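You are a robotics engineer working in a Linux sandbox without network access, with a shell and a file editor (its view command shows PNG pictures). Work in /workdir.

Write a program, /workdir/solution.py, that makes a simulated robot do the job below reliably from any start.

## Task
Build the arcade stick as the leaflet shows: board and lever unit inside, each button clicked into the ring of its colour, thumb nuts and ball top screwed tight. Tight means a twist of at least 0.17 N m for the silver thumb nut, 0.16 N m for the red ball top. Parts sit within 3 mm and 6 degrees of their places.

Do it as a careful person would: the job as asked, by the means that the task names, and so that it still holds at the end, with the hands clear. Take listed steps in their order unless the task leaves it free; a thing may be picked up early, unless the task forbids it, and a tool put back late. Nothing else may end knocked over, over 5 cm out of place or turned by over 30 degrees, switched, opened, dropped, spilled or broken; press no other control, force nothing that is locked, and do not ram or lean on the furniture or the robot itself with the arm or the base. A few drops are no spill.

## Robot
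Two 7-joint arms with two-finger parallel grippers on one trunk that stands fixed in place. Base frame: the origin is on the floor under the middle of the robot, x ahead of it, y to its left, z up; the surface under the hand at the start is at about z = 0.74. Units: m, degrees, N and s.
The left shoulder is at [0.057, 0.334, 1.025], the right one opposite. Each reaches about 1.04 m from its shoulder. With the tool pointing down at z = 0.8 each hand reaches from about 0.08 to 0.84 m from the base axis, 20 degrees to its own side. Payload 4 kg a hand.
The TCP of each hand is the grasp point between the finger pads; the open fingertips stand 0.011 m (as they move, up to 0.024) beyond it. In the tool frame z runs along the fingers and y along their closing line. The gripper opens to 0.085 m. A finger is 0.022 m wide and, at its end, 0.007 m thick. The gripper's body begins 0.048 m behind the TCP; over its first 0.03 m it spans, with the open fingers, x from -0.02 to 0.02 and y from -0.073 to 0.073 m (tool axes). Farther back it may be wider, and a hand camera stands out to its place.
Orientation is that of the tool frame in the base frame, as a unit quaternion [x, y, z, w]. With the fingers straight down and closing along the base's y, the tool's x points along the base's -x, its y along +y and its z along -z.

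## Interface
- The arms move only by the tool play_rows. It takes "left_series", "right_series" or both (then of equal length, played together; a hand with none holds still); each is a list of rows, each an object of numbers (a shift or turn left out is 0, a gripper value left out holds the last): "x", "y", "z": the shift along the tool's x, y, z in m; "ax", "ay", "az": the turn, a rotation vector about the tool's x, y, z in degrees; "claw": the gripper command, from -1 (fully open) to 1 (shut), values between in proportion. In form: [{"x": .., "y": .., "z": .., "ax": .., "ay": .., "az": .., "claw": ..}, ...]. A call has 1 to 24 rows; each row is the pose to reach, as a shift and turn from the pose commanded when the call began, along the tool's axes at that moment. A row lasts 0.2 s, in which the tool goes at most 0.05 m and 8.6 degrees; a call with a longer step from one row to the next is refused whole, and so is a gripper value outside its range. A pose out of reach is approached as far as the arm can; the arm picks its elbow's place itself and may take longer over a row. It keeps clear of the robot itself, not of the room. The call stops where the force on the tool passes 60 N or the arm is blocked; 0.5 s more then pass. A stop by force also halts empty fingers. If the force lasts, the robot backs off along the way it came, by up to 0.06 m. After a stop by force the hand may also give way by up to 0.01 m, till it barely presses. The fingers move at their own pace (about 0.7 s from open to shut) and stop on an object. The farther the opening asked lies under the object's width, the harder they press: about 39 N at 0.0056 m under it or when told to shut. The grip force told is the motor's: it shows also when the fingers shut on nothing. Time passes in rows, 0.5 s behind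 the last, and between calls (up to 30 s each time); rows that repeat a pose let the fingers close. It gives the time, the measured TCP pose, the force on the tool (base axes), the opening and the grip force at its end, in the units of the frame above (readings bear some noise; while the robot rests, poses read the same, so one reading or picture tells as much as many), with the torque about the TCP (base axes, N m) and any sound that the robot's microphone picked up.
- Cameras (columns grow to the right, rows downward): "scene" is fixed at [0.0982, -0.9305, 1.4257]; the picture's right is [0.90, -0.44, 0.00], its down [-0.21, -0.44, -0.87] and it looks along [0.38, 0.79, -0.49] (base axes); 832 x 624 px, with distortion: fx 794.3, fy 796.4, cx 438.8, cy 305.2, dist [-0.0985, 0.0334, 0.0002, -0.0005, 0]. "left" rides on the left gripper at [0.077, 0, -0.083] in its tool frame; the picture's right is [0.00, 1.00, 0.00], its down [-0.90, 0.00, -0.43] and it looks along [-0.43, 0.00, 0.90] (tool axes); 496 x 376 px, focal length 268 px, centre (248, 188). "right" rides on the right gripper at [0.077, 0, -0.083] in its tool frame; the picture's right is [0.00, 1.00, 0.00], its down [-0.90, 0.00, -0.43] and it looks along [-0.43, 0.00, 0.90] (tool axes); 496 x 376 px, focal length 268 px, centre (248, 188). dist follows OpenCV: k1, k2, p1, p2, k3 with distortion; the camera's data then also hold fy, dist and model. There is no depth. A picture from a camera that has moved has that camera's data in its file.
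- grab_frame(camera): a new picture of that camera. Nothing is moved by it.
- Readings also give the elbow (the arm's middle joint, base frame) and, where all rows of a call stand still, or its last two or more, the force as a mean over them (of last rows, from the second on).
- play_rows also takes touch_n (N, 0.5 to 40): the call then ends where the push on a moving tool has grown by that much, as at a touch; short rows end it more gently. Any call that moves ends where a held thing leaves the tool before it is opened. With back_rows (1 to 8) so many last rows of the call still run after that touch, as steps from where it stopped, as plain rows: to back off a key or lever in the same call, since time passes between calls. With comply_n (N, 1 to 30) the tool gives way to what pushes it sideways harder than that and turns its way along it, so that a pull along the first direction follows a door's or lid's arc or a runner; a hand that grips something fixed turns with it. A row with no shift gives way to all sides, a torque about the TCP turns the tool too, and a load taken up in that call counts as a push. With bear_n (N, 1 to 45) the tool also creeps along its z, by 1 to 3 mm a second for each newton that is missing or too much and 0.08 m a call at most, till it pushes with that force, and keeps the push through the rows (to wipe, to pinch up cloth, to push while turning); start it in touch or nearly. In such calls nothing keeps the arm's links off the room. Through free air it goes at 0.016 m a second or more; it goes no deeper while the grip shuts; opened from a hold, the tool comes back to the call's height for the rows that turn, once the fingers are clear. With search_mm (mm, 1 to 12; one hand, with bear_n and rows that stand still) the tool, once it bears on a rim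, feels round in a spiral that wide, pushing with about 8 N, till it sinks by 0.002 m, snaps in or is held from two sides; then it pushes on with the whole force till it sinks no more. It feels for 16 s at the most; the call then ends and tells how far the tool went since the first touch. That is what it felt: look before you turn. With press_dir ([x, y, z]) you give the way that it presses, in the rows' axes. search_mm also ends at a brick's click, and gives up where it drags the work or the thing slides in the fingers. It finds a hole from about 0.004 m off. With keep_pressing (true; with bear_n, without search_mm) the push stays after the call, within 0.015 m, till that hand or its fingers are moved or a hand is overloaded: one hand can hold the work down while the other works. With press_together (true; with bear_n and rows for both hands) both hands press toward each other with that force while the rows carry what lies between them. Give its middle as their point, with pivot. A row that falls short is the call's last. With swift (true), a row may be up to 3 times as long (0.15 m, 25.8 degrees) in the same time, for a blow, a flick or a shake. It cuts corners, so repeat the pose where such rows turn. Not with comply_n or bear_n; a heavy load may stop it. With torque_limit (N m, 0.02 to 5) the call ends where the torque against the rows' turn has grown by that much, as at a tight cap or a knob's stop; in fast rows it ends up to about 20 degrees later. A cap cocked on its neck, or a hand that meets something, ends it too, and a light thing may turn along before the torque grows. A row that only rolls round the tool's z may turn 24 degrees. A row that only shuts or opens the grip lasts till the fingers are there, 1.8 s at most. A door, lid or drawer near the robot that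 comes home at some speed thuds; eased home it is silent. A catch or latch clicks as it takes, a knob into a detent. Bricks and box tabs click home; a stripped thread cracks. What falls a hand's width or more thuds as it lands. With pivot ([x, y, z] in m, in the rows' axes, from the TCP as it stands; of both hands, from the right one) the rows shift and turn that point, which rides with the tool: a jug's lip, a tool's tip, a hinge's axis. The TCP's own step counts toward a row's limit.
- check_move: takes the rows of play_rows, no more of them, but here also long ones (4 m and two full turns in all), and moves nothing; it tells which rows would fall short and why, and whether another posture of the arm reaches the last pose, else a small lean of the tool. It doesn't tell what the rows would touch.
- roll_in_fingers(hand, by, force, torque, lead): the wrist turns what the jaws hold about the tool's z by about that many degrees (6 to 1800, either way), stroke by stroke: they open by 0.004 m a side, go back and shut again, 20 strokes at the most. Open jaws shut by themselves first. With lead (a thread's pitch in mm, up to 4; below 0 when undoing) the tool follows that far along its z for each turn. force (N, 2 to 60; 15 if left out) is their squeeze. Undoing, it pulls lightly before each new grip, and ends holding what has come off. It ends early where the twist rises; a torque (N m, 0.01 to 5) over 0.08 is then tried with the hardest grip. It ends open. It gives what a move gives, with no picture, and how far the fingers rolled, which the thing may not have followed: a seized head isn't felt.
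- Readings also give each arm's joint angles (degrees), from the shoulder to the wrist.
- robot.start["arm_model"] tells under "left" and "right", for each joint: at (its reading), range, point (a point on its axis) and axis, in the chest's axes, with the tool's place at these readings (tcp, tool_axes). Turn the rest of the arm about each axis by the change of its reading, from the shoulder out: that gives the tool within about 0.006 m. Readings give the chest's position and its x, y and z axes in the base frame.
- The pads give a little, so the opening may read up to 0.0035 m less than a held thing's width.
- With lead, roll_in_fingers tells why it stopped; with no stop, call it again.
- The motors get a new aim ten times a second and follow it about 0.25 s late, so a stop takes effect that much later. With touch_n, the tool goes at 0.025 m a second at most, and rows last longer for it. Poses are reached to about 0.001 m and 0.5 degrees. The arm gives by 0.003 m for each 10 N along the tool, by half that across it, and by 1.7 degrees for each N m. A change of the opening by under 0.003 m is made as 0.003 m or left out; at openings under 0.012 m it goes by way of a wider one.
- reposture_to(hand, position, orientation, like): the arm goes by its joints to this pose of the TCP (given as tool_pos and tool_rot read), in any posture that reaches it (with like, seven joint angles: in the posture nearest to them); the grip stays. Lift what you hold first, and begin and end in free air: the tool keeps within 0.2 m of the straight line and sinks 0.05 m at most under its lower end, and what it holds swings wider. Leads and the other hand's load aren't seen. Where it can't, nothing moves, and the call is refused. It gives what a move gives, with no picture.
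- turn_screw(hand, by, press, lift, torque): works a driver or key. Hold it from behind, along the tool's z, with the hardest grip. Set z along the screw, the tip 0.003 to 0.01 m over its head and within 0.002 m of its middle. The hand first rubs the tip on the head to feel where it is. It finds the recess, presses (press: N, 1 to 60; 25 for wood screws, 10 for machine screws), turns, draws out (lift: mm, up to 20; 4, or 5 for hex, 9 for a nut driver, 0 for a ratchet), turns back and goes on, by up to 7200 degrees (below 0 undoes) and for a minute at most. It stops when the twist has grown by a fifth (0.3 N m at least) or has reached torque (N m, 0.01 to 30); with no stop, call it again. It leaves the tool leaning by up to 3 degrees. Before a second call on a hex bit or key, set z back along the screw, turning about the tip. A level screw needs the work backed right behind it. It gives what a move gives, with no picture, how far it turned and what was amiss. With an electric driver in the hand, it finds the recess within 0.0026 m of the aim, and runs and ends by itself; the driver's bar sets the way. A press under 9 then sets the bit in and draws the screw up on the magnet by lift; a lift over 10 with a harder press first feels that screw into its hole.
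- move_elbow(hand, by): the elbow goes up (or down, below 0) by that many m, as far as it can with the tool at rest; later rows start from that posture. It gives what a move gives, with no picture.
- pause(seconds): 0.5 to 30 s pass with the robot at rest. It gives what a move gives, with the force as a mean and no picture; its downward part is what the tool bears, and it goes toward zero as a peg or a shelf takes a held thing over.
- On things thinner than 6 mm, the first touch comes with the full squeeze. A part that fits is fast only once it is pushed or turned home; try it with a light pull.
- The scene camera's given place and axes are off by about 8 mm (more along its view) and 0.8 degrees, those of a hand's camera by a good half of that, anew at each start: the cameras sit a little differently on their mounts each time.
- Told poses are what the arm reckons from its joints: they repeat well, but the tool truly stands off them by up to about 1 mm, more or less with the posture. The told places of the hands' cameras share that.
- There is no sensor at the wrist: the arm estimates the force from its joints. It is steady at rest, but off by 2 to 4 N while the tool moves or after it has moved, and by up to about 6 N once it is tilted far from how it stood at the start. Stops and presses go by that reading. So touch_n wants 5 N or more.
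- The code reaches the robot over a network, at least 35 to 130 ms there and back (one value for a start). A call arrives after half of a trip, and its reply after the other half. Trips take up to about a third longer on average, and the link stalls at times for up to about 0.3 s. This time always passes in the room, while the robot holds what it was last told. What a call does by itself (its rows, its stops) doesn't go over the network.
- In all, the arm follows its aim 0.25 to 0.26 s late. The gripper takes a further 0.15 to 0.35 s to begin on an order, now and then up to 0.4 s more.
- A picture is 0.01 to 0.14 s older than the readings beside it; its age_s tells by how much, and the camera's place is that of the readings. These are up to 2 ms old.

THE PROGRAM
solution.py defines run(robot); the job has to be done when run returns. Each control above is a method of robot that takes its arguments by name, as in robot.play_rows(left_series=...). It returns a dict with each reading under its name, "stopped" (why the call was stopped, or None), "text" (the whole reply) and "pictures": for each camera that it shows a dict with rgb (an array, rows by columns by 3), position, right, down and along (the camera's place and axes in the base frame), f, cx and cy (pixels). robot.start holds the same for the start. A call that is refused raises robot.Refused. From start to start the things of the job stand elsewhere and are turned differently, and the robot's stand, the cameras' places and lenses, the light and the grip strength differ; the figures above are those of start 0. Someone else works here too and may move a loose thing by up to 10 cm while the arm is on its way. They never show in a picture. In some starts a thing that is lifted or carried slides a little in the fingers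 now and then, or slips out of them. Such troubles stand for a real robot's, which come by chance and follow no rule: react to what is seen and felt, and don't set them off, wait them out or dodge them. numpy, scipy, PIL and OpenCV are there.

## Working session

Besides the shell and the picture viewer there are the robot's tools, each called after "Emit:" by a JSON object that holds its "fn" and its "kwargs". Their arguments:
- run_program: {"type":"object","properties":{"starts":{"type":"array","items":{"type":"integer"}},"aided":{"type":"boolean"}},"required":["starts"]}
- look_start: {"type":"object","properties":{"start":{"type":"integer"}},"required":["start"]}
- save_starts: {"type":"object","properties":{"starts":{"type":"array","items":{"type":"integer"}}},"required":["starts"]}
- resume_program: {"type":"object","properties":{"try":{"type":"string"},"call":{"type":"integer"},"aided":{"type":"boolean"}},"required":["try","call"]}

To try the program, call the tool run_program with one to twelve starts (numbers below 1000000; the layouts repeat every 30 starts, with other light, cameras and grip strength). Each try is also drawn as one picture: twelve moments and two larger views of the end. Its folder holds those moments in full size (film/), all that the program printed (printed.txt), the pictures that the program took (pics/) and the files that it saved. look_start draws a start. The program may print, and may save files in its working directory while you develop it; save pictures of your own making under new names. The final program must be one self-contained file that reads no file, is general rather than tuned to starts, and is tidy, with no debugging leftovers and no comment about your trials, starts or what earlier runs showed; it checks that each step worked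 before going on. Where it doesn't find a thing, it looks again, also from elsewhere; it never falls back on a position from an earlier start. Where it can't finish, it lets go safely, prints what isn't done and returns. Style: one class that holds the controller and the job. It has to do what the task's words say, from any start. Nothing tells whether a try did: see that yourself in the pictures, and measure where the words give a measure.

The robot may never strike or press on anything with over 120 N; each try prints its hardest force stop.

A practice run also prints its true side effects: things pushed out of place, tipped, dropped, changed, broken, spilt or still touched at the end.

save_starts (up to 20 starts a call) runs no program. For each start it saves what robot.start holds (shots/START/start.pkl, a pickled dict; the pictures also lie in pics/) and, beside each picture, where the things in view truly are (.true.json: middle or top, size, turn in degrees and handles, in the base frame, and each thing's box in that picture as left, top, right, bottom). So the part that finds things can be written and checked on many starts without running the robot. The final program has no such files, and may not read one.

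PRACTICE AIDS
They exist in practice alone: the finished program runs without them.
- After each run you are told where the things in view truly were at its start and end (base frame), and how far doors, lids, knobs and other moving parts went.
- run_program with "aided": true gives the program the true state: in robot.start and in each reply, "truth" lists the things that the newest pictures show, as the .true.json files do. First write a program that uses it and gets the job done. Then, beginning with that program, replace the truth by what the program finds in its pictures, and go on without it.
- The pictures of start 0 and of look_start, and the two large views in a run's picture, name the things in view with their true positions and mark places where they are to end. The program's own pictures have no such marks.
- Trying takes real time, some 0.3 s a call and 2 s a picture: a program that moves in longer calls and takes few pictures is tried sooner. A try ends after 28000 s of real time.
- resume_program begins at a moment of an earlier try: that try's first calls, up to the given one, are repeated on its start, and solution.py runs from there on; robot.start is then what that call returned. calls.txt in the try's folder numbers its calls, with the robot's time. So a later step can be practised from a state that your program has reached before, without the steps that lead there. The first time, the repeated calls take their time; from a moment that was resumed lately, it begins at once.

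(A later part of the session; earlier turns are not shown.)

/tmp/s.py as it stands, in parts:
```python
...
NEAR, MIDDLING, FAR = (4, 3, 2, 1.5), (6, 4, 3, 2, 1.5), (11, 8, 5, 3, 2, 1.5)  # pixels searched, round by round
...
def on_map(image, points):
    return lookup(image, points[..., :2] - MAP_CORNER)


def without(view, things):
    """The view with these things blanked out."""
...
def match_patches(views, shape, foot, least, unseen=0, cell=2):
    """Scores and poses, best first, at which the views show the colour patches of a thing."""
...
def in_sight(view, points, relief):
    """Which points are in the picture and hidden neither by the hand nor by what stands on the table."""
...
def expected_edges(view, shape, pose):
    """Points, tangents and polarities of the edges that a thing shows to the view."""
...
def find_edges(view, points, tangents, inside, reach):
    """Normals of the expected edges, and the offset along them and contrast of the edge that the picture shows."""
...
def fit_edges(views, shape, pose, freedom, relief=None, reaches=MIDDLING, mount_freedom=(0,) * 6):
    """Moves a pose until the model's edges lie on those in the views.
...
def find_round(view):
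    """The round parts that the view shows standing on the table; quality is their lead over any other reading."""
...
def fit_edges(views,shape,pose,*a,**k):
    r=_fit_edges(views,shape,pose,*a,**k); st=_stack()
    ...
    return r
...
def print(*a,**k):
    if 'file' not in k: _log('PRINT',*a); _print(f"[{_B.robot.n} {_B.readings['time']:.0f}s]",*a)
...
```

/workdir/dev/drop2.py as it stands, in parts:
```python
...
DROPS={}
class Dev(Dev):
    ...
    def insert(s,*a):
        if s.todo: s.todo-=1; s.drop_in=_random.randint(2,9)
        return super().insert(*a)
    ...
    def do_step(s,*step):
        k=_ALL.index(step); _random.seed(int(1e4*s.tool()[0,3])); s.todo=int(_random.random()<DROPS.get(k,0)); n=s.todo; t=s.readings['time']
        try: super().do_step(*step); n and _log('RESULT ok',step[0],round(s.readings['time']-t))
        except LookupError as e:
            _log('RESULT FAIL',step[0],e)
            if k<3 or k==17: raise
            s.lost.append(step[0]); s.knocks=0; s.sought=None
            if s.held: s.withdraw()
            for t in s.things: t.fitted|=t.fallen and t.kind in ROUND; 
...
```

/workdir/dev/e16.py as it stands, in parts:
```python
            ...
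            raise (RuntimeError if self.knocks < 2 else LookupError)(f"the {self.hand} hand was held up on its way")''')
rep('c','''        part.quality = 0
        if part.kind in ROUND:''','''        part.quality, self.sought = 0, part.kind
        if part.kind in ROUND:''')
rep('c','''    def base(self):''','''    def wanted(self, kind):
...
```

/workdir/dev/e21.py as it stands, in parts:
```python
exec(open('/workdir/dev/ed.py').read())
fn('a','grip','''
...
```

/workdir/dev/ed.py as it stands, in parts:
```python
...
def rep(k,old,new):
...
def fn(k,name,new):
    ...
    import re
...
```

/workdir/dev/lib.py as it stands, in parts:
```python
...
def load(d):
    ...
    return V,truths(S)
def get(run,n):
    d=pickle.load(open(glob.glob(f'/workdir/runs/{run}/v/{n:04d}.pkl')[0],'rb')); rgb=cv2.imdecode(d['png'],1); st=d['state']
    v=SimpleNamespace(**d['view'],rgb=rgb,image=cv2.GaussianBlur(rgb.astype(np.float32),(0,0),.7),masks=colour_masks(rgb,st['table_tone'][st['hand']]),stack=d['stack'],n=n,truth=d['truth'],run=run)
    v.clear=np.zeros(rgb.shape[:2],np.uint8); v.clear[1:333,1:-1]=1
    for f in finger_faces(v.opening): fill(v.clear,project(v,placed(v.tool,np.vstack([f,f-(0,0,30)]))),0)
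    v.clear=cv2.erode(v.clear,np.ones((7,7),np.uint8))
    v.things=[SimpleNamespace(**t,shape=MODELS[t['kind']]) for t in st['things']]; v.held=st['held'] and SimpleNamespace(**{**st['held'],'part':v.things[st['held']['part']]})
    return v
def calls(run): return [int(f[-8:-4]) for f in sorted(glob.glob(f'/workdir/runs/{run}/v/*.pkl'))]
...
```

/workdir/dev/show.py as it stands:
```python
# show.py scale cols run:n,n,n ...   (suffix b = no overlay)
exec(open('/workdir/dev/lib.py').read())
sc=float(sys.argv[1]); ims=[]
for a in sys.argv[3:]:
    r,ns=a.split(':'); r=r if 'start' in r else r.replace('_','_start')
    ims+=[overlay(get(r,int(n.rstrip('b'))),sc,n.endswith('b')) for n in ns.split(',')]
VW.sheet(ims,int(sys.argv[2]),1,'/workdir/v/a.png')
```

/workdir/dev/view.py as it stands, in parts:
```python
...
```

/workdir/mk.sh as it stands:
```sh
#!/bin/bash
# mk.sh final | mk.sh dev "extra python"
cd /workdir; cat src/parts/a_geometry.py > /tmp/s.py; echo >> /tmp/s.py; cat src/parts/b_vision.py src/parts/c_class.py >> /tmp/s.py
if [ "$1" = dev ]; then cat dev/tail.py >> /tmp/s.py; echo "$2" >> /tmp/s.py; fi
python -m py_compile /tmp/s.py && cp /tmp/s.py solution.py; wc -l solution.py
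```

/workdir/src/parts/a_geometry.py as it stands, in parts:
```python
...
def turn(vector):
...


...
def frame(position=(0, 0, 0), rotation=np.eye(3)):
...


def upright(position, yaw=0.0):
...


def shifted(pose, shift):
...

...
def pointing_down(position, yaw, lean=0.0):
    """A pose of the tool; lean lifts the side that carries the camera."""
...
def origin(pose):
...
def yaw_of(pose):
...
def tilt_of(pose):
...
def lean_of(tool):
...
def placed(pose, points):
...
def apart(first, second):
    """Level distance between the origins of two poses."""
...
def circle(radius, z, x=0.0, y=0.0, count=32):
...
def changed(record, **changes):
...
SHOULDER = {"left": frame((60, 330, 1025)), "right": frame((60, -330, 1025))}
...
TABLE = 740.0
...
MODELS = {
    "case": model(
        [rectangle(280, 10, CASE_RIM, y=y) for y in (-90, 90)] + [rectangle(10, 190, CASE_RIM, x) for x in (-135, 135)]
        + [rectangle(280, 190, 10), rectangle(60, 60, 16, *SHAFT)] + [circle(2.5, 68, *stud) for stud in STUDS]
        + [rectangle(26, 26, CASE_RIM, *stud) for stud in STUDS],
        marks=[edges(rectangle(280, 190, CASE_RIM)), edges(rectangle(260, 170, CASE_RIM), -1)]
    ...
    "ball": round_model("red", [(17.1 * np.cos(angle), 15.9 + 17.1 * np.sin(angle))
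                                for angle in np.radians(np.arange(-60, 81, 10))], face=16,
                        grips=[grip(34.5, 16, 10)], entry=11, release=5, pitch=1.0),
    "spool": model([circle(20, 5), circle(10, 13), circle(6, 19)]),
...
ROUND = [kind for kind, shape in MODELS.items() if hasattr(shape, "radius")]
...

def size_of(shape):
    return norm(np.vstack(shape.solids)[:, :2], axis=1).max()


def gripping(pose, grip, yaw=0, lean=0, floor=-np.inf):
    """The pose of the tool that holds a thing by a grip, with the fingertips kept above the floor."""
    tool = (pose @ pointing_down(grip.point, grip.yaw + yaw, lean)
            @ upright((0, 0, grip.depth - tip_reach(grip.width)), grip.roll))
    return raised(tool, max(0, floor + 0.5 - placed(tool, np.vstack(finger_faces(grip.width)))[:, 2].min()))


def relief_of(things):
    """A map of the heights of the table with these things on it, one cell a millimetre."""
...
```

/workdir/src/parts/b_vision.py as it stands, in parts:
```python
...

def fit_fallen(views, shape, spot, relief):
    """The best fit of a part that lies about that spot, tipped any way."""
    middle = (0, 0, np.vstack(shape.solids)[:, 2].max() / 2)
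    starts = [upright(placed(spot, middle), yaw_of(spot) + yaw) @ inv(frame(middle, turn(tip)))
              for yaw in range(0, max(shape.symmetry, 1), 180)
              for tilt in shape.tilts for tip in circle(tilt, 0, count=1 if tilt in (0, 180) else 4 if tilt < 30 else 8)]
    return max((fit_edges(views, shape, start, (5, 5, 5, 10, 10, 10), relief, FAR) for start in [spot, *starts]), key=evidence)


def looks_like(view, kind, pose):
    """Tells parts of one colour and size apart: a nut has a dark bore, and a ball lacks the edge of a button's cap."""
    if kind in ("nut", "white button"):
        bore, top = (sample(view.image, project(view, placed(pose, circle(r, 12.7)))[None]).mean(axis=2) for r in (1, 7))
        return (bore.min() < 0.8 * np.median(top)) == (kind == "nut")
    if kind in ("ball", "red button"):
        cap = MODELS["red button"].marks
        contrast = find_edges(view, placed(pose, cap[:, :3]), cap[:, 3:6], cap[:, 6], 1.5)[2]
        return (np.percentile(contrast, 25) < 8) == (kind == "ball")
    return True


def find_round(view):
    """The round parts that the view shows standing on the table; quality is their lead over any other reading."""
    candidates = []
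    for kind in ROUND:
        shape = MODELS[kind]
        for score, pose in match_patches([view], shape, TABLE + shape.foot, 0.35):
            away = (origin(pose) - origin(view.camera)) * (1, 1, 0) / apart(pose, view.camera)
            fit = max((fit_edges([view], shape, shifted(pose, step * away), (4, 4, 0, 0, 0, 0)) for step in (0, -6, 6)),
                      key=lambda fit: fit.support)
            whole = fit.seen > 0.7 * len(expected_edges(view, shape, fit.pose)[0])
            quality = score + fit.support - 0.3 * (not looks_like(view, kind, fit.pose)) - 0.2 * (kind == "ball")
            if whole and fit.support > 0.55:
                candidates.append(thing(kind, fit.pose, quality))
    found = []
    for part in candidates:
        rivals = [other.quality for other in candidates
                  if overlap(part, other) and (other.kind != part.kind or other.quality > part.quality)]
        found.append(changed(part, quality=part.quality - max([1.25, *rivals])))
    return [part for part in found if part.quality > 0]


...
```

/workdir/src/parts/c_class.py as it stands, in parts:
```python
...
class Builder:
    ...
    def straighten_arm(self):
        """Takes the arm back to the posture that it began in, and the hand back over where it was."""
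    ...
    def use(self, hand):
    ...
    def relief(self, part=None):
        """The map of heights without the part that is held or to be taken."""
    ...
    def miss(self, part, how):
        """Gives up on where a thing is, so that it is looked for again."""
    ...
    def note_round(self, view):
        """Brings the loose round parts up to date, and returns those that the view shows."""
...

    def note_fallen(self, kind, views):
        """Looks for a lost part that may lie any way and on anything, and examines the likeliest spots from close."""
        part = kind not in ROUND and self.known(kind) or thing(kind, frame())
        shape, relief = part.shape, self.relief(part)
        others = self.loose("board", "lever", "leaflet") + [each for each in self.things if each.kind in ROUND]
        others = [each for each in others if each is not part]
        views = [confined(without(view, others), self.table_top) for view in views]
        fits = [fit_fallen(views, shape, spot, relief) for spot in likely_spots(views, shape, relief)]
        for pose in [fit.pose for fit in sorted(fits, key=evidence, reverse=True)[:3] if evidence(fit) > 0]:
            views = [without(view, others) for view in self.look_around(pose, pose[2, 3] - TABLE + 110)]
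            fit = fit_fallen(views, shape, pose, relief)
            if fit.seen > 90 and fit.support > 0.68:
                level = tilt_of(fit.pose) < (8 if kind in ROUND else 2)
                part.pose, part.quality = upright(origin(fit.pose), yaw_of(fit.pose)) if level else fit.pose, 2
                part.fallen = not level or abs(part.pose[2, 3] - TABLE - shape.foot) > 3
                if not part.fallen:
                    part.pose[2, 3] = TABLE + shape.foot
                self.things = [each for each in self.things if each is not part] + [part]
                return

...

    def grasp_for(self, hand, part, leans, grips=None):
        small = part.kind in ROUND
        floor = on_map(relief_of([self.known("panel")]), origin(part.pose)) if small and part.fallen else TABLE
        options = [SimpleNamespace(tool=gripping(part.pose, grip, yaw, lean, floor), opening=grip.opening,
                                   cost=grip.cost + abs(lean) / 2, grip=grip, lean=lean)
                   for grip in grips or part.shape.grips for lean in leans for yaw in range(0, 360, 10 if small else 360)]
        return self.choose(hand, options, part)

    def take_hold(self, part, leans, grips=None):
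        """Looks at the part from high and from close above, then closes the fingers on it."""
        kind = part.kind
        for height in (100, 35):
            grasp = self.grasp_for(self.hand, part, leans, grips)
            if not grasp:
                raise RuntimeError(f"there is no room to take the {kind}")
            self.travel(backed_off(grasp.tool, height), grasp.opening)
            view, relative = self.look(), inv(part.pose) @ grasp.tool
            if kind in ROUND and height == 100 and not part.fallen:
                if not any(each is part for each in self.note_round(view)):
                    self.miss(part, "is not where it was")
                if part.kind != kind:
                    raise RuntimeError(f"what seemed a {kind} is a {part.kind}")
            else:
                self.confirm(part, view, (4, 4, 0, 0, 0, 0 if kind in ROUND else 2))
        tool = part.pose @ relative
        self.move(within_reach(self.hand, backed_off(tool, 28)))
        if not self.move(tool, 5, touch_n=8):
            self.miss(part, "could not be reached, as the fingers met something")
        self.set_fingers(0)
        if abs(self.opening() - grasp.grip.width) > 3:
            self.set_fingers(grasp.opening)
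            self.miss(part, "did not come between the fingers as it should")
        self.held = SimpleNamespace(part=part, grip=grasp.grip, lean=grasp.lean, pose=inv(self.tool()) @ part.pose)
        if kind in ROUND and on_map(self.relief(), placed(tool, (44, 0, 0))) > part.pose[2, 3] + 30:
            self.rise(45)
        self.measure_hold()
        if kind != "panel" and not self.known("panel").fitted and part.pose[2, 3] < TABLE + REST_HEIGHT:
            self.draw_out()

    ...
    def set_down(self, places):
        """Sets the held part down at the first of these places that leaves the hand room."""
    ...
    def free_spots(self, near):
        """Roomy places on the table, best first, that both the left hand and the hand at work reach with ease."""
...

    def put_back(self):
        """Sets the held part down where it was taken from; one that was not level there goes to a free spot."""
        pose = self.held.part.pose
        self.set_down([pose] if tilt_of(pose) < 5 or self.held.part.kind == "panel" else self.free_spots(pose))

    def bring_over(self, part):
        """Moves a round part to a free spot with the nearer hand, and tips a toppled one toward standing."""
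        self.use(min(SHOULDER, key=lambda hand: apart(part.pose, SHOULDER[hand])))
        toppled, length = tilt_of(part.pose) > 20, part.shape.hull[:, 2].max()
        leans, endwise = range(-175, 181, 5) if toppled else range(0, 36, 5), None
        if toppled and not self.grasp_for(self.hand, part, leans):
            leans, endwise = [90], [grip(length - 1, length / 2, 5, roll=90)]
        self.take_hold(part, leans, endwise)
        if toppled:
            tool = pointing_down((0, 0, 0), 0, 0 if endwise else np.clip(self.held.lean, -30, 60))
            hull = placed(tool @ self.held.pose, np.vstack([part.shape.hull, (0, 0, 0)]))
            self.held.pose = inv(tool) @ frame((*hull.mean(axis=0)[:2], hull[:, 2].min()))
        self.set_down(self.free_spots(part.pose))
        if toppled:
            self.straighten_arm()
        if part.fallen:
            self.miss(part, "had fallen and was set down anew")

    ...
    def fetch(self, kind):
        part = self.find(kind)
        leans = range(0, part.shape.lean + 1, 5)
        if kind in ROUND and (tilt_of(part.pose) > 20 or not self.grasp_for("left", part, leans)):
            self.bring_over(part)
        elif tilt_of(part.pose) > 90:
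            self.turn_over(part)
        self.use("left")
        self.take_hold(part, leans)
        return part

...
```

```bash
cd /workdir && W=140 ./lg 029_50 446 451; W=140 ./lg 029_55 683 687;  W=140 ./lg 029_55 752 756; W=140 ./lg 029_51 893 896; W=140 ./lg 029_55 130 139 | sed 's/bring_over.//'; W=140 ./lg 029_50 341 345 | sed 's/bring_over.//'; ./lg 029_51 290 330 FALLEN;  ./lg 029_51 993 995; ./lg 029_58 30 37 FIT; python dev/show.py .8 4 029_51:220,297,956b,954b 029_50:345,635b,710b 029_58:37
```

```text
446 821s l take/travel 5 [628.5 -82.6 797.7] y-90 l0 e [0.3 0.4 -0.4] F [-1.3 -2.2 0.4] Tz -0.05 w52.4 g0 J-126
447 821s FIT take/confirm d [-0.07 -0.32 0.] at [628.15 -83.33 739.81] yaw 0.04 n 50 sup 0.90
448 822s l take/move 1 [628. -83.9 791.4] y-90 l0 e [-0.2 -0.6 0.3] F [-1.6 -1.3 0.7] Tz -0.05 w52.4 g0 J-126
449 824s l take/move 6 [627.9 -83.1 763.6] y-90 l0 e [-0.3 0.2 0.5] F [-3.1 -2. 1.7] Tz 0.02 w52.4 g0 J-127
450 825s l take/fing 1 [628.4 -84.2 765.8] y-90 l0 e [0.2 -0.9 2.7] F [-3.3 -1.9 3.6] Tz -0.01 w0.0 g30 J-127
451 827s l take/fing 1 [628.2 -83.4 763.] y-90 l0 e [0. -0.1 -0.1] F [-2.4 -2.2 1.4] Tz 0.1 w52.4 g0 J-128
451 827s PRINT Trying again: the washer did not come between the fingers as it should.
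683 1268s FIT take/confirm d [-0.4 -0.31 0.] at [560.41 173.71 797.13] yaw -0.49 n 50 sup 0.86
684 1269s l take/move 1 [560.4 173.4 848.6] y-150 l0 e [-0. -0.3 0.5] F [0. 0.3 -0.3] Tz -0.04 w52.4 g0 J-41
685 1271s l take/move 6 [560.1 173.2 819.7] y-150 l0 e [-0.3 -0.5 -0.4] F [-1. -0.1 -1.] Tz 0.13 w52.4 g0 J-41
686 1273s l take/fing 1 [565. 172.6 830.9] y-150 l1 e [4.6 -1.1 10.8] F [3.3 0.2 13.2] Tz -0.11 w7.2 g41 J-41
687 1276s l take/fing 1 [566.4 175.2 836.8] y-150 l1 e [6. 1.5 16.7] F [-0.9 0.3 -1.6] Tz 0.01 w52.0 g0 J-42
687 1276s PRINT Trying again: the washer did not come between the fingers as it should.
752 1395s FIT take/confirm d [-0.16 -0.09 0.] at [561.26 181.85 797.3] yaw -1.16 n 50 sup 0.88
753 1396s l take/move 1 [561.1 182.4 848.2] y-161 l0 e [-0.2 0.5 0.1] F [-0.3 -0.5 -1.8] Tz 0.05 w52.4 g0 J-29
754 1398s l take/move 6 [561.3 181.9 819.9] y-161 l0 e [0. 0. -0.2] F [-0.1 0.7 -1.] Tz 0.06 w52.4 g0 J-29
755 1399s l take/fing 1 [561.3 182. 820.3] y-161 l0 e [0. 0.1 0.2] F [-0.3 0.6 -0.8] Tz 0.07 w37.6 g46 J-29
756 1399s FIT take/measure_hold d [0.25 -0.05 0.] at [0.23 -0.01 23.] yaw -159.95 n 39 sup 0.85
893 1406s l take/move 1 [576.4 -8.8 790.8] y-179 l0 e [-0.3 0. -0.3] F [-1.5 1.1 2.7] Tz 0.0 w52.4 g0 J-12
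894 1407s l take/move 6 [576.5 -9.3 763.] y-179 l0 e [-0.2 -0.5 -0.1] F [0.3 2.7 1.4] Tz 0.01 w52.4 g0 J-11
895 1409s l take/fing 1 [576.9 -9.3 763.6] y-179 l0 e [0.2 -0.5 0.5] F [2. 1.2 5.3] Tz -0.3 w37.6 g42 J-11
896 1409s FIT take/measure_hold d [0.19 0.68 0.] at [0.02 0.1 22.14] yaw -179.78 n 40 sup 0.50
130 221s l take/move 1 [390.7 291.9 794.3] y-100 l34 e [0. 0.2 -0.1] F [-1. -1.3 -1.5] Tz -0.09 w39.6 g0 J-138
131 223s l take/move 6 [391.4 291.9 766.3] y-100 l34 e [0.8 0.1 -0.1] F [-0.8 -1.7 -1.6] Tz 0.09 w39.6 g0 J-140
132 224s l take/fing 1 [391.4 291.9 766.3] y-100 l34 e [0.8 0.1 -0.1] F [-0.7 -1.6 -1.2] Tz 0.09 w24.8 g47 J-140
133 224s FIT take/measure_hold d [0.2 0.36 0.] at [1.45 -0.37 17.15] yaw 77.99 n 59 sup 0.85
134 225s l set_down/travel/rise/move 3 [390.6 292. 837.3] y-100 l34 e [0. 0.2 0.2] F [-1.9 -1.2 -3.3] Tz -0.09 w24.8 g47 J-135
135 228s l set_down/travel 10 [390.7 325. 812.1] y-90 l30 e [0.4 0.2 -0.2] F [-1.3 0.8 -1.3] Tz 0.11 w24.8 g47 J-45
136 230s l set_down/move 8 [391. 324.8 773.] y-90 l30 e [0.7 0. 0.] F [-1.3 -0.5 -0.4] Tz 0.21 w24.8 g47 J-41
137 231s l set_down/let_go/fing 1 [390.8 324.6 772.9] y-90 l30 e [0.5 -0.2 -0.1] F [-1.2 -0.4 -0.2] Tz 0.19 w34.4 g0 J-41
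138 232s l set_down/let_go/rise/move 2 [390.6 324.9 813.2] y-90 l30 e [0.3 0.1 0.2] F [-0.8 0.6 -0.7] Tz 0.06 w34.4 g0 J-44
139 235s l straighten_arm/travel/rise/move 8 [390.3 324.7 1028.1] y-90 l30 e [-0. -0.1 0.2] F [-0.1 0.5 -1.6] Tz -0.02 w34.4 g0 J
341 635s FIT take/confirm d [0.17 -0.12 0.] at [378.24 249.28 755.37] yaw -1.91 n 80 sup 0.82
342 636s l take/move 1 [404. 241.7 801.3] y174 l16 e [-0. -0.3 -0.2] F [-1.4 -1.4 1.3] Tz 0.0 w46.7 g0 J-25
343 637s l take/move 6 [404.4 244.2 773.4] y174 l16 e [0.1 -0.5 -0.2] F [-4.7 -1.8 1.2] Tz -0.16 w46.7 g0 J-25
344 639s l take/fing 1 [404.7 244.3 773.7] y174 l16 e [0.4 -0.4 0.1] F [-4.7 -1.9 1.4] Tz -0.16 w33.3 g40 J-25
345 639s FIT take/measure_hold d [0.11 0.52 0.] at [-21.03 0.24 24.78] yaw 164.11 n 66 sup 0.33
345 639s PRINT Trying again: the yellow button sits askew in the fingers.
345 639s PRINT Trying again: there is no room to set the yellow button down.
345 639s PRINT Trying again: there is no room to set the yellow button down.
345 639s PRINT Trying again: there is no room to set the yellow button down.
345 639s PRINT Trying again: there is no room to set the yellow button down.
345 639s PRINT Trying again: there is no room to set the yellow button down.
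345 639s PRINT Trying again: there is no room to set the yellow button down.
345 639s PRINT Trying again: there is no room to set the yellow button down.
345 639s PRINT Trying again: there is no room to set the yellow button down.
345 639s RESULT FAIL yellow button the trouble does not pass
993 1583s FIT bring_over/take/measure_hold d [0.69 0.06 0.] at [-3.59 0.16 29.04] yaw -179.85 n 26 sup 1.00
994 1584s l bring_over/set_down/travel/rise/move 2 [397.6 356. 846.2] y-178 l16 e [0. -0.4 0.1] F [0.4 -0.3 1.9] Tz 0.04 w33.8 g42 J73
995 1586s l bring_over/set_down/travel 5 [361.3 339.8 826.3] y-180 l15 e [0.3 -0.2 17.3] F [1.2 3.6 1.7] Tz -0.32 w33.8 g41 J35
995 1586s PRINT Trying again: the left hand was held up on its way.
33 62s FIT take/measure_hold d [-0.76 -0.03 0.34] r [0.02 0.05 -0.] at [-0.46 0.11 48.44] yaw -90.15 n 88 sup 0.94
37 70s FIT insert/insert/check_hold/measure_hold d [2.12 0.68 2.53] r [0.72 4.02 0.95] at [1.66 0.79 50.97] yaw -89.18 n 96 sup 0.28Traceback (most recent call last):
  File "/workdir/dev/show.py", line 6, in <module>
    ims+=[overlay(get(r,int(n.rstrip('b'))),sc,n.endswith('b')) for n in ns.split(',')]
                  ~~~^^^^^^^^^^^^^^^^^^^^^^
  File "<string>", line 38, in get
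IndexError: list index out of range
```

View /workdir/v/a.png

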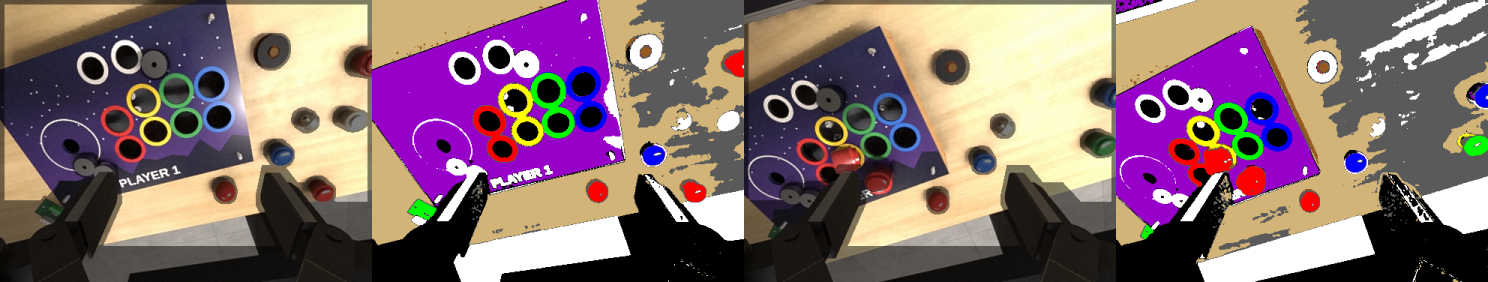

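```bash
cd /workdir && sed -i "s/^def get(run,n):/def get(run,n):\n    n=min(calls(run),key=lambda c:abs(c-n))/" dev/lib.py && python dev/show.py .8 4 029_51:220,297,956b,954b 029_50:345,635b,710b 029_58:37
```

```text
(no output)
```

View /workdir/v/a.png

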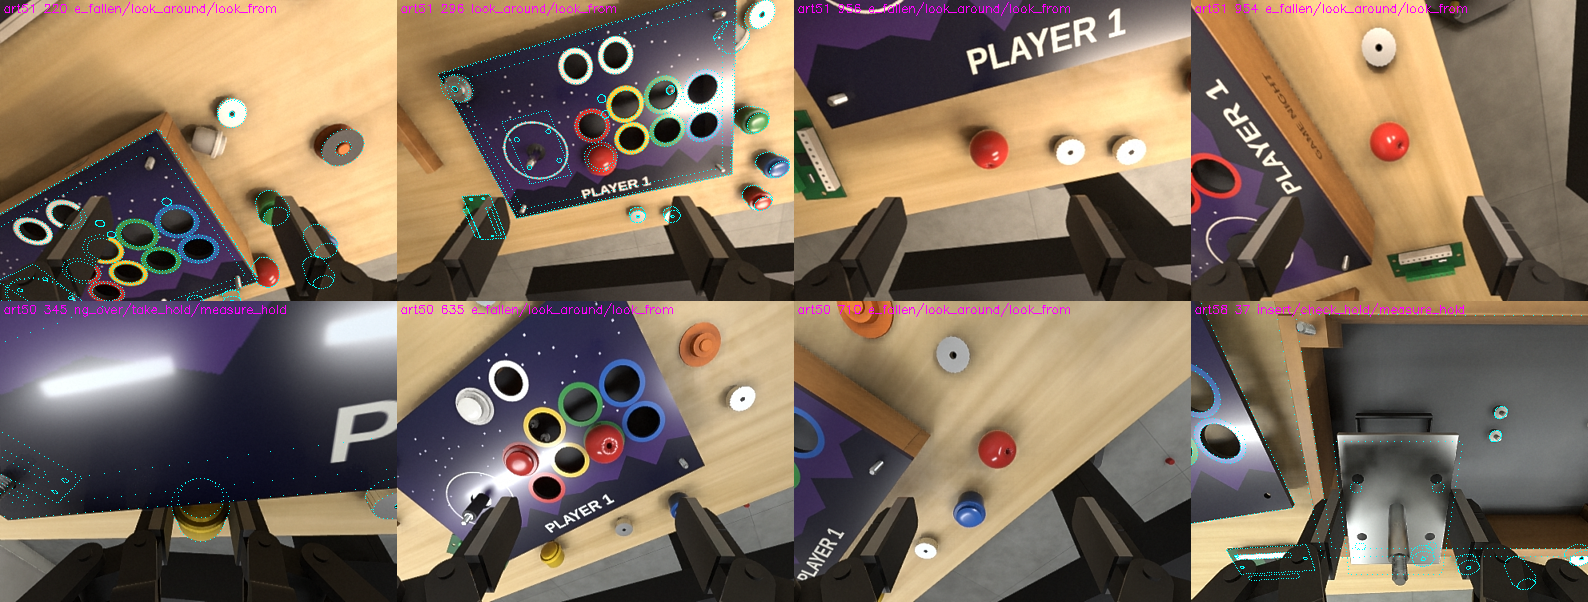

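```bash
cd /workdir && W=130 ./lg 029_51 279 290 "FIT|fing|PRINT"; cat > dev/t28.py <<'E'
exec(open('/workdir/dev/lib.py').read())
run=sys.argv[1].replace('_','_start'); P=np.array(eval(sys.argv[2])); last=None
for n in [c for c in calls(run) if c<int(sys.argv[3])]:
    v=get(run,n); st=[(t.kind,round(float(t.quality),2)) for t in v.things if norm(t.pose[:2,3]-P)<20]
    if not in_sight(v,np.array([[*P,760.]]),None)[0] or 'note_fallen' in v.stack: continue
    w=without(v,[e for e in v.things if e.fallen or e.kind not in (*ROUND,'spool')]); out=[]
    for kind in('ball','red button'):
        shape=MODELS[kind]
        for score,pose in match_patches([w],shape,TABLE,.35):
            if norm(pose[:2,3]-P)>25: continue
            away=(origin(pose)-origin(v.camera))*(1,1,0)/apart(pose,v.camera)
            fit=max((fit_edges([w],shape,shifted(pose,s*away),(4,4,0,0,0,0)) for s in(0,-6,6)),key=lambda f:f.support); cap=MODELS['red button'].marks
            out.append(f"{kind[:4]} sc{score:.2f} sup{fit.support:.2f} seen{fit.seen/len(expected_edges(w,shape,fit.pose)[0]):.2f} c{np.percentile(find_edges(w,placed(fit.pose,cap[:,:3]),cap[:,3:6],cap[:,6],1.5)[2],25):.0f}")
    print(n,v.stack[-22:],st,out)
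E
python dev/t28.py 029_51 "(389,165)" 290; python dev/show.py .8 3 029_51:282b,284b,288
```

```text
279 516s PRINT Trying again: there is no room to take the white button.
283 523s FIT take/confirm d [-0.83 -0.84 0.] at [398.28 100.95 740.] yaw -0.00 n 76 sup 0.45
286 527s l take/fing 1 [398.5 100.8 779.3] y-130 l0 e [0.2 -0.1 0.2] F [1.9 1. 1.7] Tz 0.03 w33.8 g42 J-41
287 527s FIT take/measure_hold d [-0.13 0.09 0.] at [-0.19 -0.1 39.3] yaw -129.84 n 68 sup 0.50
290 533s l insert/insert/travel/fing 1 [531.7 266.9 878.3] y-103 l0 e [0. 0. 0.] F [0.3 2.7 1.4] Tz -0.02 w0.0 g34 J-50
290 533s PRINT Trying again: the red button slipped out of the fingers.
17 urvey/survey/look_from [] []
19 urvey/survey/look_from [] []
58 heck_hold/measure_hold [] []
68 place/check_seat [] []
70 place/fetch/take_hold [] []
72 place/fetch/take_hold [] []
96 place/fetch/take_hold [] []
112 look_around/look_from [] []
114 look_around/look_from [] []
116 place/fetch/take_hold [] []
211 look_around/look_from [] []
213 look_around/look_from [] []
215 look_around/look_from [] []
226 look_around/look_from [] []
228 look_around/look_from [] []
230 look_around/look_from [] []
233 look_around/look_from [] []
235 look_around/look_from [] []
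237 look_around/look_from [] []
240 look_around/look_from [] []
242 look_around/look_from [] []
244 look_around/look_from [] []
247 look_around/look_from [] []
249 look_around/look_from [] []
251 look_around/look_from [] []
254 look_around/look_from [] []
256 look_around/look_from [] []
258 look_around/look_from [] []
261 look_around/look_from [] []
263 look_around/look_from [] []
265 look_around/look_from [] []
268 look_around/look_from [] []
270 look_around/look_from [] []
272 look_around/look_from [] []
275 look_around/look_from [] []
277 look_around/look_from [] []
279 look_around/look_from [] []
281 place/fetch/take_hold [] []
283 place/fetch/take_hold [] []
287 take_hold/measure_hold [] []
```

View /workdir/v/a.png

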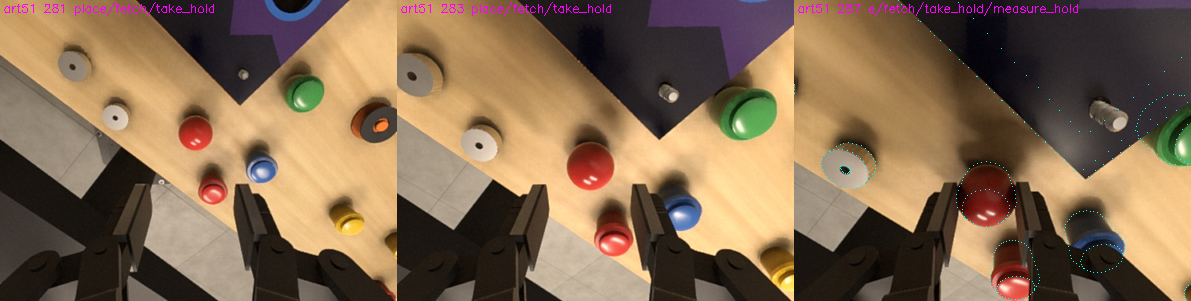

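```bash
cd /workdir && python dev/t28.py 029_51 "(398,101)" 288 | awk '$1<232 || $1>279'; cat dev/t20.py | head -20; ls dev/t*.py | tr '\n' ' '
```

```text
4 urvey/survey/look_from [] ['ball sc0.36 sup0.87 seen1.00 c4', 'red  sc0.35 sup0.68 seen1.00 c4']
19 urvey/survey/look_from [] []
47 place/check_seat [('ball', 0.52)] []
84 look_around/look_from [('ball', 0.52)] ['ball sc0.45 sup0.86 seen0.39 c8', 'red  sc0.45 sup0.89 seen0.57 c9']
112 look_around/look_from [('ball', 0.52)] ['ball sc0.66 sup0.89 seen0.71 c2', 'red  sc0.65 sup0.59 seen0.72 c4']
114 look_around/look_from [('ball', 0.52)] ['ball sc0.69 sup1.00 seen0.87 c13', 'red  sc0.67 sup0.60 seen1.00 c7']
199 place/fetch/take_hold [('ball', 0.62)] ['ball sc0.76 sup0.95 seen0.76 c3', 'red  sc0.76 sup0.65 seen0.79 c3']
211 look_around/look_from [('ball', 0.88)] ['ball sc0.90 sup0.80 seen1.00 c0', 'red  sc0.88 sup0.55 seen1.00 c0']
213 look_around/look_from [('ball', 0.88)] ['ball sc0.82 sup0.92 seen1.00 c11', 'red  sc0.79 sup0.74 seen1.00 c10']
215 look_around/look_from [('ball', 0.88)] ['ball sc0.90 sup0.83 seen1.00 c5', 'red  sc0.89 sup0.71 seen0.94 c1']
228 look_around/look_from [('ball', 1.07)] ['ball sc0.71 sup0.95 seen0.80 c10', 'red  sc0.70 sup0.75 seen0.88 c8']
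230 look_around/look_from [('ball', 1.07)] ['ball sc0.80 sup1.00 seen0.70 c8', 'red  sc0.79 sup0.83 seen0.79 c8']
281 place/fetch/take_hold [('red button', 1.5)] ['ball sc0.90 sup0.81 seen1.00 c2', 'red  sc0.89 sup0.62 seen1.00 c0']
283 place/fetch/take_hold [('red button', 1.24)] ['ball sc0.88 sup0.82 seen1.00 c3', 'red  sc0.87 sup0.43 seen1.00 c3']
287 take_hold/measure_hold [('red button', 1.24)] ['ball sc0.52 sup1.00 seen0.65 c5', 'red  sc0.53 sup0.50 seen0.78 c3']
# seat looks after round steps
exec(open('/workdir/dev/lib.py').read())
import os,re
R=[];ims={}
for run in [os.path.basename(d) for p in sys.argv[1:] for d in sorted(glob.glob(f'/workdir/runs/{p}*'))]:
    for n in calls(run):
        d=pickle.load(open(f'/workdir/runs/{run}/v/{n:04d}.pkl','rb'))
        if d['stack']: continue
        v=get(run,n); p=next(t for t in v.things if t.kind=='panel'); t=max((t for t in v.things if t.fitted and t.kind in ROUND and apart(t.pose,v.tool)<20),key=lambda t:t.pose[2,3])
        rel=relief_of([e for e in v.things if e is not t and not(t.kind in('cover','ball') and e.kind in('lever','cover'))])
        pf=fit_edges([v],p.shape,p.pose,(2,2,.3,0,0,.5),relief_of(v.things),FAR); seat=pf.pose@inv(p.pose)@t.pose
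        f=fit_edges([v],t.shape,seat,(.5,.5,2,0,0,0),rel,MIDDLING); g=fit_edges([v],t.shape,raised(seat,-5),(.5,.5,2,0,0,0),None,MIDDLING)
        R.append((t.kind,f.support,f.seen,f.pose[2,3]-seat[2,3],apart(f.pose,seat),g.support,g.pose[2,3]-seat[2,3]+5,pf.support)); ims.setdefault(t.kind,[]).append((f.support,draw(v,[(t.shape,f.pose)],1.6)[200:370,310:480]))
for k in ims:
    print(k,len(ims[k]),*[f'{nm} {np.percentile([r[i+1] for r in R if r[0]==k],[0,50,100])}' for i,nm in enumerate('sup seen dz dxy wrong-sup wrong-dz panel'.split())])
cv2.imwrite('v/a.png',np.vstack([np.hstack([i for s,i in sorted(ims[k],key=lambda x:x[0])[:7]]) for k in ims]))
dev/t1.py dev/t10.py dev/t11.py dev/t12.py dev/t13.py dev/t14.py dev/t15.py dev/t16.py dev/t17.py dev/t18.py dev/t19.py dev/t2.py dev/t20.py dev/t21.py dev/t22.py dev/t23.py dev/t24.py dev/t25.py dev/t26.py dev/t27.py dev/t28.py dev/t3.py dev/t4.py dev/t5.py dev/t6.py dev/t7.py dev/t8.py dev/t9.py dev/tail.py 
```

```bash
cd /workdir && cat > dev/t29.py <<'E'
# close views: does the view over a part always name it right?  all views: error rate by view angle
exec(open('/workdir/dev/lib.py').read())
import os
from multiprocessing import Pool
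cv2.setNumThreads(1)
K=('ball','red button','nut','white button'); ALLR=list(ROUND)
def one(run):
    out=[]; cs=calls(run); picks=[]; V=[]
    for n in cs:
        d=pickle.load(open(f'/workdir/runs/{run}/v/{n:04d}.pkl','rb')); h=d['state']['held']
        if h and d['stack'].endswith('take_hold/measure_hold'): t=d['state']['things'][h['part']]; picks.append((n,t['kind'],t['pose']))
        if d['stack'].endswith('take_hold') and d['view']['tool'][2,3]>850 and n>80 or d['stack'].endswith('look_from') and n>26: V.append(n)
    for n in V:
        v=get(run,n); w=without(v,[e for e in v.things if e.kind not in (*ALLR,'spool')])
        for p in find_round(w):
            true=next((k for m,k,pose in picks if m>n and apart(pose,p.pose)<12),None)
            if true in K or p.kind in K:
                ray=origin(v.camera)-origin(p.pose)
                out.append((run[-3:],n,true,p.kind,round(float(p.quality),2),round(np.degrees(np.arccos(ray[2]/norm(ray)))),round(norm(ray)),v.stack.endswith('take_hold') and apart(p.pose,v.tool)<15))
    return out
if __name__=='__main__':
    with Pool(2) as p: R=sum(p.map(one,[os.path.basename(d) for d in sorted(glob.glob('/workdir/runs/02[45]*')) if not d.endswith(('133','161','135'))],1),[])
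    pickle.dump(R,open('/tmp/t29.pkl','wb'))
    for k in K:
        C=[r for r in R if r[2]==k and r[7]]; print(k,len(C),'close: lead',np.percentile([r[4] for r in C if r[3]==k],[0,10,50]),'wrong',[r for r in C if r[3]!=k])
    print('other wrong',[r[:7] for r in R if r[2]!=r[3] and not r[7]][:25],'of',len(R))
E
time python dev/t29.py
```

```text
ball 30 close: lead [0.37 0.47 0.54] wrong []
red button 45 close: lead [0.06 0.3  0.46] wrong []
nut 98 close: lead [0.08 0.42 0.6 ] wrong []
white button 51 close: lead [0.41 0.45 0.51] wrong []
other wrong [('122', 608, 'ball', 'red button', 0.08, 51, 445), ('130', 91, None, 'ball', 0.43, 21, 231), ('130', 105, None, 'ball', 0.41, 40, 266), ('147', 255, None, 'ball', 0.54, 15, 215), ('147', 429, None, 'ball', 0.49, 34, 263), ('147', 449, None, 'ball', 0.38, 37, 276), ('147', 509, None, 'ball', 0.29, 43, 299), ('147', 575, None, 'ball', 0.52, 4, 279), ('147', 577, None, 'ball', 0.55, 23, 303), ('147', 579, None, 'ball', 0.5, 26, 311), ('147', 583, None, 'ball', 0.5, 4, 280), ('147', 585, None, 'ball', 0.39, 23, 304), ('147', 587, None, 'ball', 0.51, 26, 311), ('147', 591, None, 'ball', 0.51, 4, 281), ('147', 593, None, 'ball', 0.5, 23, 303), ('147', 595, None, 'ball', 0.46, 26, 312), ('147', 599, None, 'ball', 0.51, 4, 280), ('147', 601, None, 'ball', 0.47, 23, 303), ('147', 603, None, 'ball', 0.5, 26, 311), ('147', 607, None, 'ball', 0.48, 4, 280), ('147', 609, None, 'ball', 0.54, 23, 304), ('147', 611, None, 'ball', 0.54, 26, 311), ('166', 330, None, 'white button', 0.29, 33, 268), ('167', 304, 'ball', 'red button', 0.18, 39, 361), ('172', 422, None, 'red button', 0.29, 34, 279)] of 640
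real	1m45.336s
user	3m13.801s
sys	0m2.460s
```

```bash
cd /workdir && for a in "028_51 336 339" "029_55 291 294" "029_55 572 575" "029_51 966 969" "028_41 32 35"; do W=170 ./lg $a "^[0-9]+ [0-9]+s [lr] " | sed 's/bring_over.//; s/set_down/sd/; s/STOP stopped in//; s/Tz [^ ]*//; s/(.*hand)//'; echo; done; grep -c "take_hold/set_fingers" runs/02[0-7]*/log.txt | awk -F: '{s+=$2} END{print s}'; grep -H "held thing left" runs/02[0-7]*/log.txt | cut -c6-95
```

```text
336 610s l take/move 6 [616.8 12.1 771.5] y172 l8 e [-0.3 0. 0.1] F [-1.2 0.7 2.9]  w41.4 g0 J-41
337 612s l take/fing 1 [616.8 12.2 771.8] y172 l8 e [-0.3 0.1 0.4] F [-1.2 0.7 3.]  w27.0 g42 J-41
339 613s l sd/travel/rise/move 2 [617.1 11.7 823.] y172 l8 e [-0. -0.4 -0.3] F [-0.4 2.2 2.3]  w0.0 g30 J-40  row 2 : t

291 566s l take/fing 1 [390.2 285.5 766.7] y-91 l35 e [0.2 0.4 0.4] F [-0.8 -1.1 -0.7]  w23.2 g46 J-139
293 568s l sd/travel/rise/move 3 [389.4 285.3 838.] y-91 l35 e [-0.6 0.2 0.6] F [0.2 -1.2 -1.2]  w21.6 g2 J-135
294 568s l sd/travel 11 [389.8 286.4 837.] y-90 l33 e [2.3 -38. 24.] F [-0.3 -1.8 -1.6]  w0.0 g34 J-134  row 1 : the he

573 1072s r sd/travel/rise/move 3 [509.1 -155.8 840.] y116 l36 e [-0.2 0. 0.2] F [0. 0.8 0.6]  w14.0 g46 J-106
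575 1075s r sd/travel/fing 1 [521. -158.5 839.9] y114 l5 e [0. 0. 0.] F [0.6 0.5 0.1]  w0.0 g38 J-82

966 1537s l take/fing 1 [369.5 294.9 769.6] y-138 l16 e [-0.2 0.3 -0.1] F [-0.2 2. 1.9]  w34.6 g43 J36
969 1541s l insert/insert/travel/rise/move/fing 1 [369.3 294.6 902.2] y-138 l16 e [0. 0. 0.] F [-1.9 0.2 3.4]  w0.0 g34 J9

32 63s l take/fing 1 [397.4 750.9 788.] y-71 l0 e [0.1 -0.3 0.] F [-2.5 -1.3 0.]  w54.0 g48 J-29
34 64s l insert/insert/travel/rise/move 3 [397.1 750.4 868.7] y-71 l0 e [-0.2 -0.8 0.7] F [0.6 -0.2 -1.5]  w54.0 g48 J-33
35 66s l insert/insert/travel 15 [496. 559.7 868.3] y-123 l0 e [-104.9 200.3 22.4] F [0.8 1.4 1.4]  w0.0 g19 J-10  row 7 : the held thing

950
020_start0/log.txt:88 155s l look_around/look_from/travel/rise/move 3 [544.3 761.1 869.8] 
022_start60/log.txt:33 65s l place/insert/travel/rise/move 3 [542.8 485.2 845. ] y-122 l0 
023_start114/log.txt:136 197s l set_down/travel 10 [447.2 203.1 838.5] y160 l1 e [ 4.9 -0.
024_start133/log.txt:36 67s l set_down/travel 17 [637.8 701.4 822.6] y-24 l1 e [ 0.  -2.2 
025_start161/log.txt:479 847s l place/insert/travel/rise/move 4 [ 662.5 -147.   876.2] y12
025_start177/log.txt:34 68s l place/insert/travel 14 [570.3 228.3 843.7] y122 l0 e [-67.1 
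026_start0/log.txt:34 66s l <lambda>/gather/insert/travel/rise/move 3 [551.5 666.6 868.9] 
027_start31/log.txt:35 66s l place/insert/travel/rise/move 3 [580.4 540.9 858.9] y98 l0 e 
027_start38/log.txt:36 67s l place/insert/travel 11 [640.9 425.2 865.9] y88 l0 e [  5.3 18
```

```bash
cd /workdir && cat > dev/e22.py <<'E'
exec(open('/workdir/dev/ed.py').read())
rep('a','''face=16,
''','''face=16, tilts=[0],
''')
rep('a','floor + 0.5 - placed','floor - 0.3 - placed')
rep('a','with the fingertips kept above the floor','with the fingertips no lower than the floor')
fn('b','fit_fallen','''
def fit_fallen(views, shape, spot, relief):
    """The best fit of a part that lies about that spot, tipped any way."""
    middle = (0, 0, np.vstack(shape.solids)[:, 2].max() / 2)
    tips = np.vstack([circle(tilt, 0, count=1 if tilt in (0, 180) else 4 if tilt < 30 else 8) for tilt in shape.tilts])
    starts = [upright(placed(spot, middle), yaw_of(spot) + yaw) @ inv(frame(middle, turn(tip)))
              for yaw in range(0, max(shape.symmetry, 1), 180) for tip in tips]
    freedom = (5, 5, 5) + (10 * tips.any(),) * 3
    return max((fit_edges(views, shape, start, freedom, relief, FAR) for start in [spot, *starts]), key=evidence)
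''')
rep('b','''        found.append(changed(part, quality=part.quality - max([1.25, *rivals])))
''','''        nearness = min(1, 260 / norm(origin(part.pose) - origin(view.camera))) ** 3
        found.append(changed(part, quality=nearness * (part.quality - max([1.25, *rivals]))))
''')
rep('c','''                if not any(each is part for each in self.note_round(view)):
''','''                part.quality = 0
                if not any(each is part for each in self.note_round(view)):
''')
rep('c','''                                   cost=grip.cost + abs(lean) / 2, grip=grip, lean=lean)
                   for grip in grips or part.shape.grips for lean in leans for yaw in range(0, 360, 10 if small else 360)]
''','''                                   cost=grip.cost + 2.5 * rank, grip=grip, lean=lean)
                   for grip in grips or part.shape.grips for rank, lean in enumerate(leans)
                   for yaw in range(0, 360, 10 if small else 360)]
''')
rep('c','''    def grasp_for(self, hand, part, leans, grips=None):
''','''    def grasp_for(self, hand, part, leans, grips=None):
        """The best way to take a part, or None; leans are those of the hand against the part, best first."""
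''')
fn('c','put_back','''
    def set_aside(self):
        """Sets the held part down on a free spot; a toppled one is tipped up as far as the hand can lean."""
        held, part = self.held, self.held.part
        if toppled(part):
            tool = pointing_down((0, 0, 0), 0, 0 if held.grip.roll else np.clip(held.lean, -30, 60))
            hull = placed(tool @ held.pose, np.vstack([part.shape.hull, (0, 0, 0)]))
            held.pose = inv(tool) @ frame((*hull.mean(axis=0)[:2], hull[:, 2].min()))
        self.set_down(self.free_spots(part.pose))
        if abs(lean_of(self.aim)) > 20:
            self.straighten_arm()
        if part.fallen:
            self.miss(part, "had fallen and was set down anew")

    def put_back(self):
        part = self.held.part
        if part.fallen and part.kind != "panel":
            self.set_aside()
        else:
            self.set_down([part.pose])
''')
fn('c','bring_over','''
    def bring_over(self, part):
        """Moves a round part to a free spot with the nearer hand; one that lies hemmed in is taken by its ends."""
        self.use(min(SHOULDER, key=lambda hand: apart(part.pose, SHOULDER[hand])))
        length, any_lean = part.shape.hull[:, 2].max(), sorted(range(-165, 195, 5), key=lambda lean: abs(lean - 15))
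        if not toppled(part):
            self.take_hold(part, range(0, 36, 5))
        elif self.grasp_for(self.hand, part, any_lean):
            self.take_hold(part, any_lean)
        else:
            self.take_hold(part, [90], [grip(length - 1, length / 2, 5, roll=90)])
        self.set_aside()
''')
rep('c','''if kind in ROUND and (tilt_of(part.pose) > 20 or not self.grasp_for("left", part, leans)):''','''if toppled(part) or kind in ROUND and not self.grasp_for("left", part, leans):''')
rep('a','''def size_of(''','''def toppled(part):
    return part.kind in ROUND and tilt_of(part.pose) > 20


def size_of(''')
rep('c','''        if kind in ROUND and on_map(self.relief(), placed(tool, (44, 0, 0))) > part.pose[2, 3] + 30:
''','''        if kind in ROUND and on_map(self.relief(), placed(tool, (44, 0, -30))) > part.pose[2, 3] + 30:
''')
E
python dev/e22.py; sed -i 's/s.todo=int(_random.random()<DROPS.get(k,0))/s.todo=int(_random.random()+DROPS.get(k,0))/; s/_random.randint(2,9)/_random.randint(1,12)/' dev/drop2.py; W=150 ./lg 029_50 337 345 | cut -c1-120 | head -3; python - <<'E'
exec(open('/workdir/dev/lib.py').read())
v=get('029_start50',345); r=relief_of(v.things); print([(x,z,float(on_map(r,placed(v.tool,(x,0,z))))) for x,z in((44,0),(44,-30),(60,-30))])
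E
```

```text
337 629s l bring_over/take/travel/rise/move 1 [377.5 250.1 873.2] y-94 l0 e [0.1 0.3 0.] F [-2. -0.3 -1.6] Tz 0.02 w84.7
338 633s l bring_over/take/travel 14 [402.4 235.5 873.1] y174 l16 e [-0.3 0.2 -0.1] F [-3.1 0.2 1.2] Tz -0.04 w46.7 g0 J
339 633s FIT bring_over/take/confirm d [0.41 -0.08 0.] at [378.07 249.4 755.37] yaw -1.91 n 82 sup 0.85
[(44, 0, 740.0), (44, -30, 796.9379272460938), (60, -30, 796.9379272460938)]
```

```bash
cd /workdir && ./mk.sh dev "$(cat dev/drop2.py)
STEPS=[0,1,2]; DROPS={0:4,1:1,2:1}"
```

```text
1431 solution.py
```

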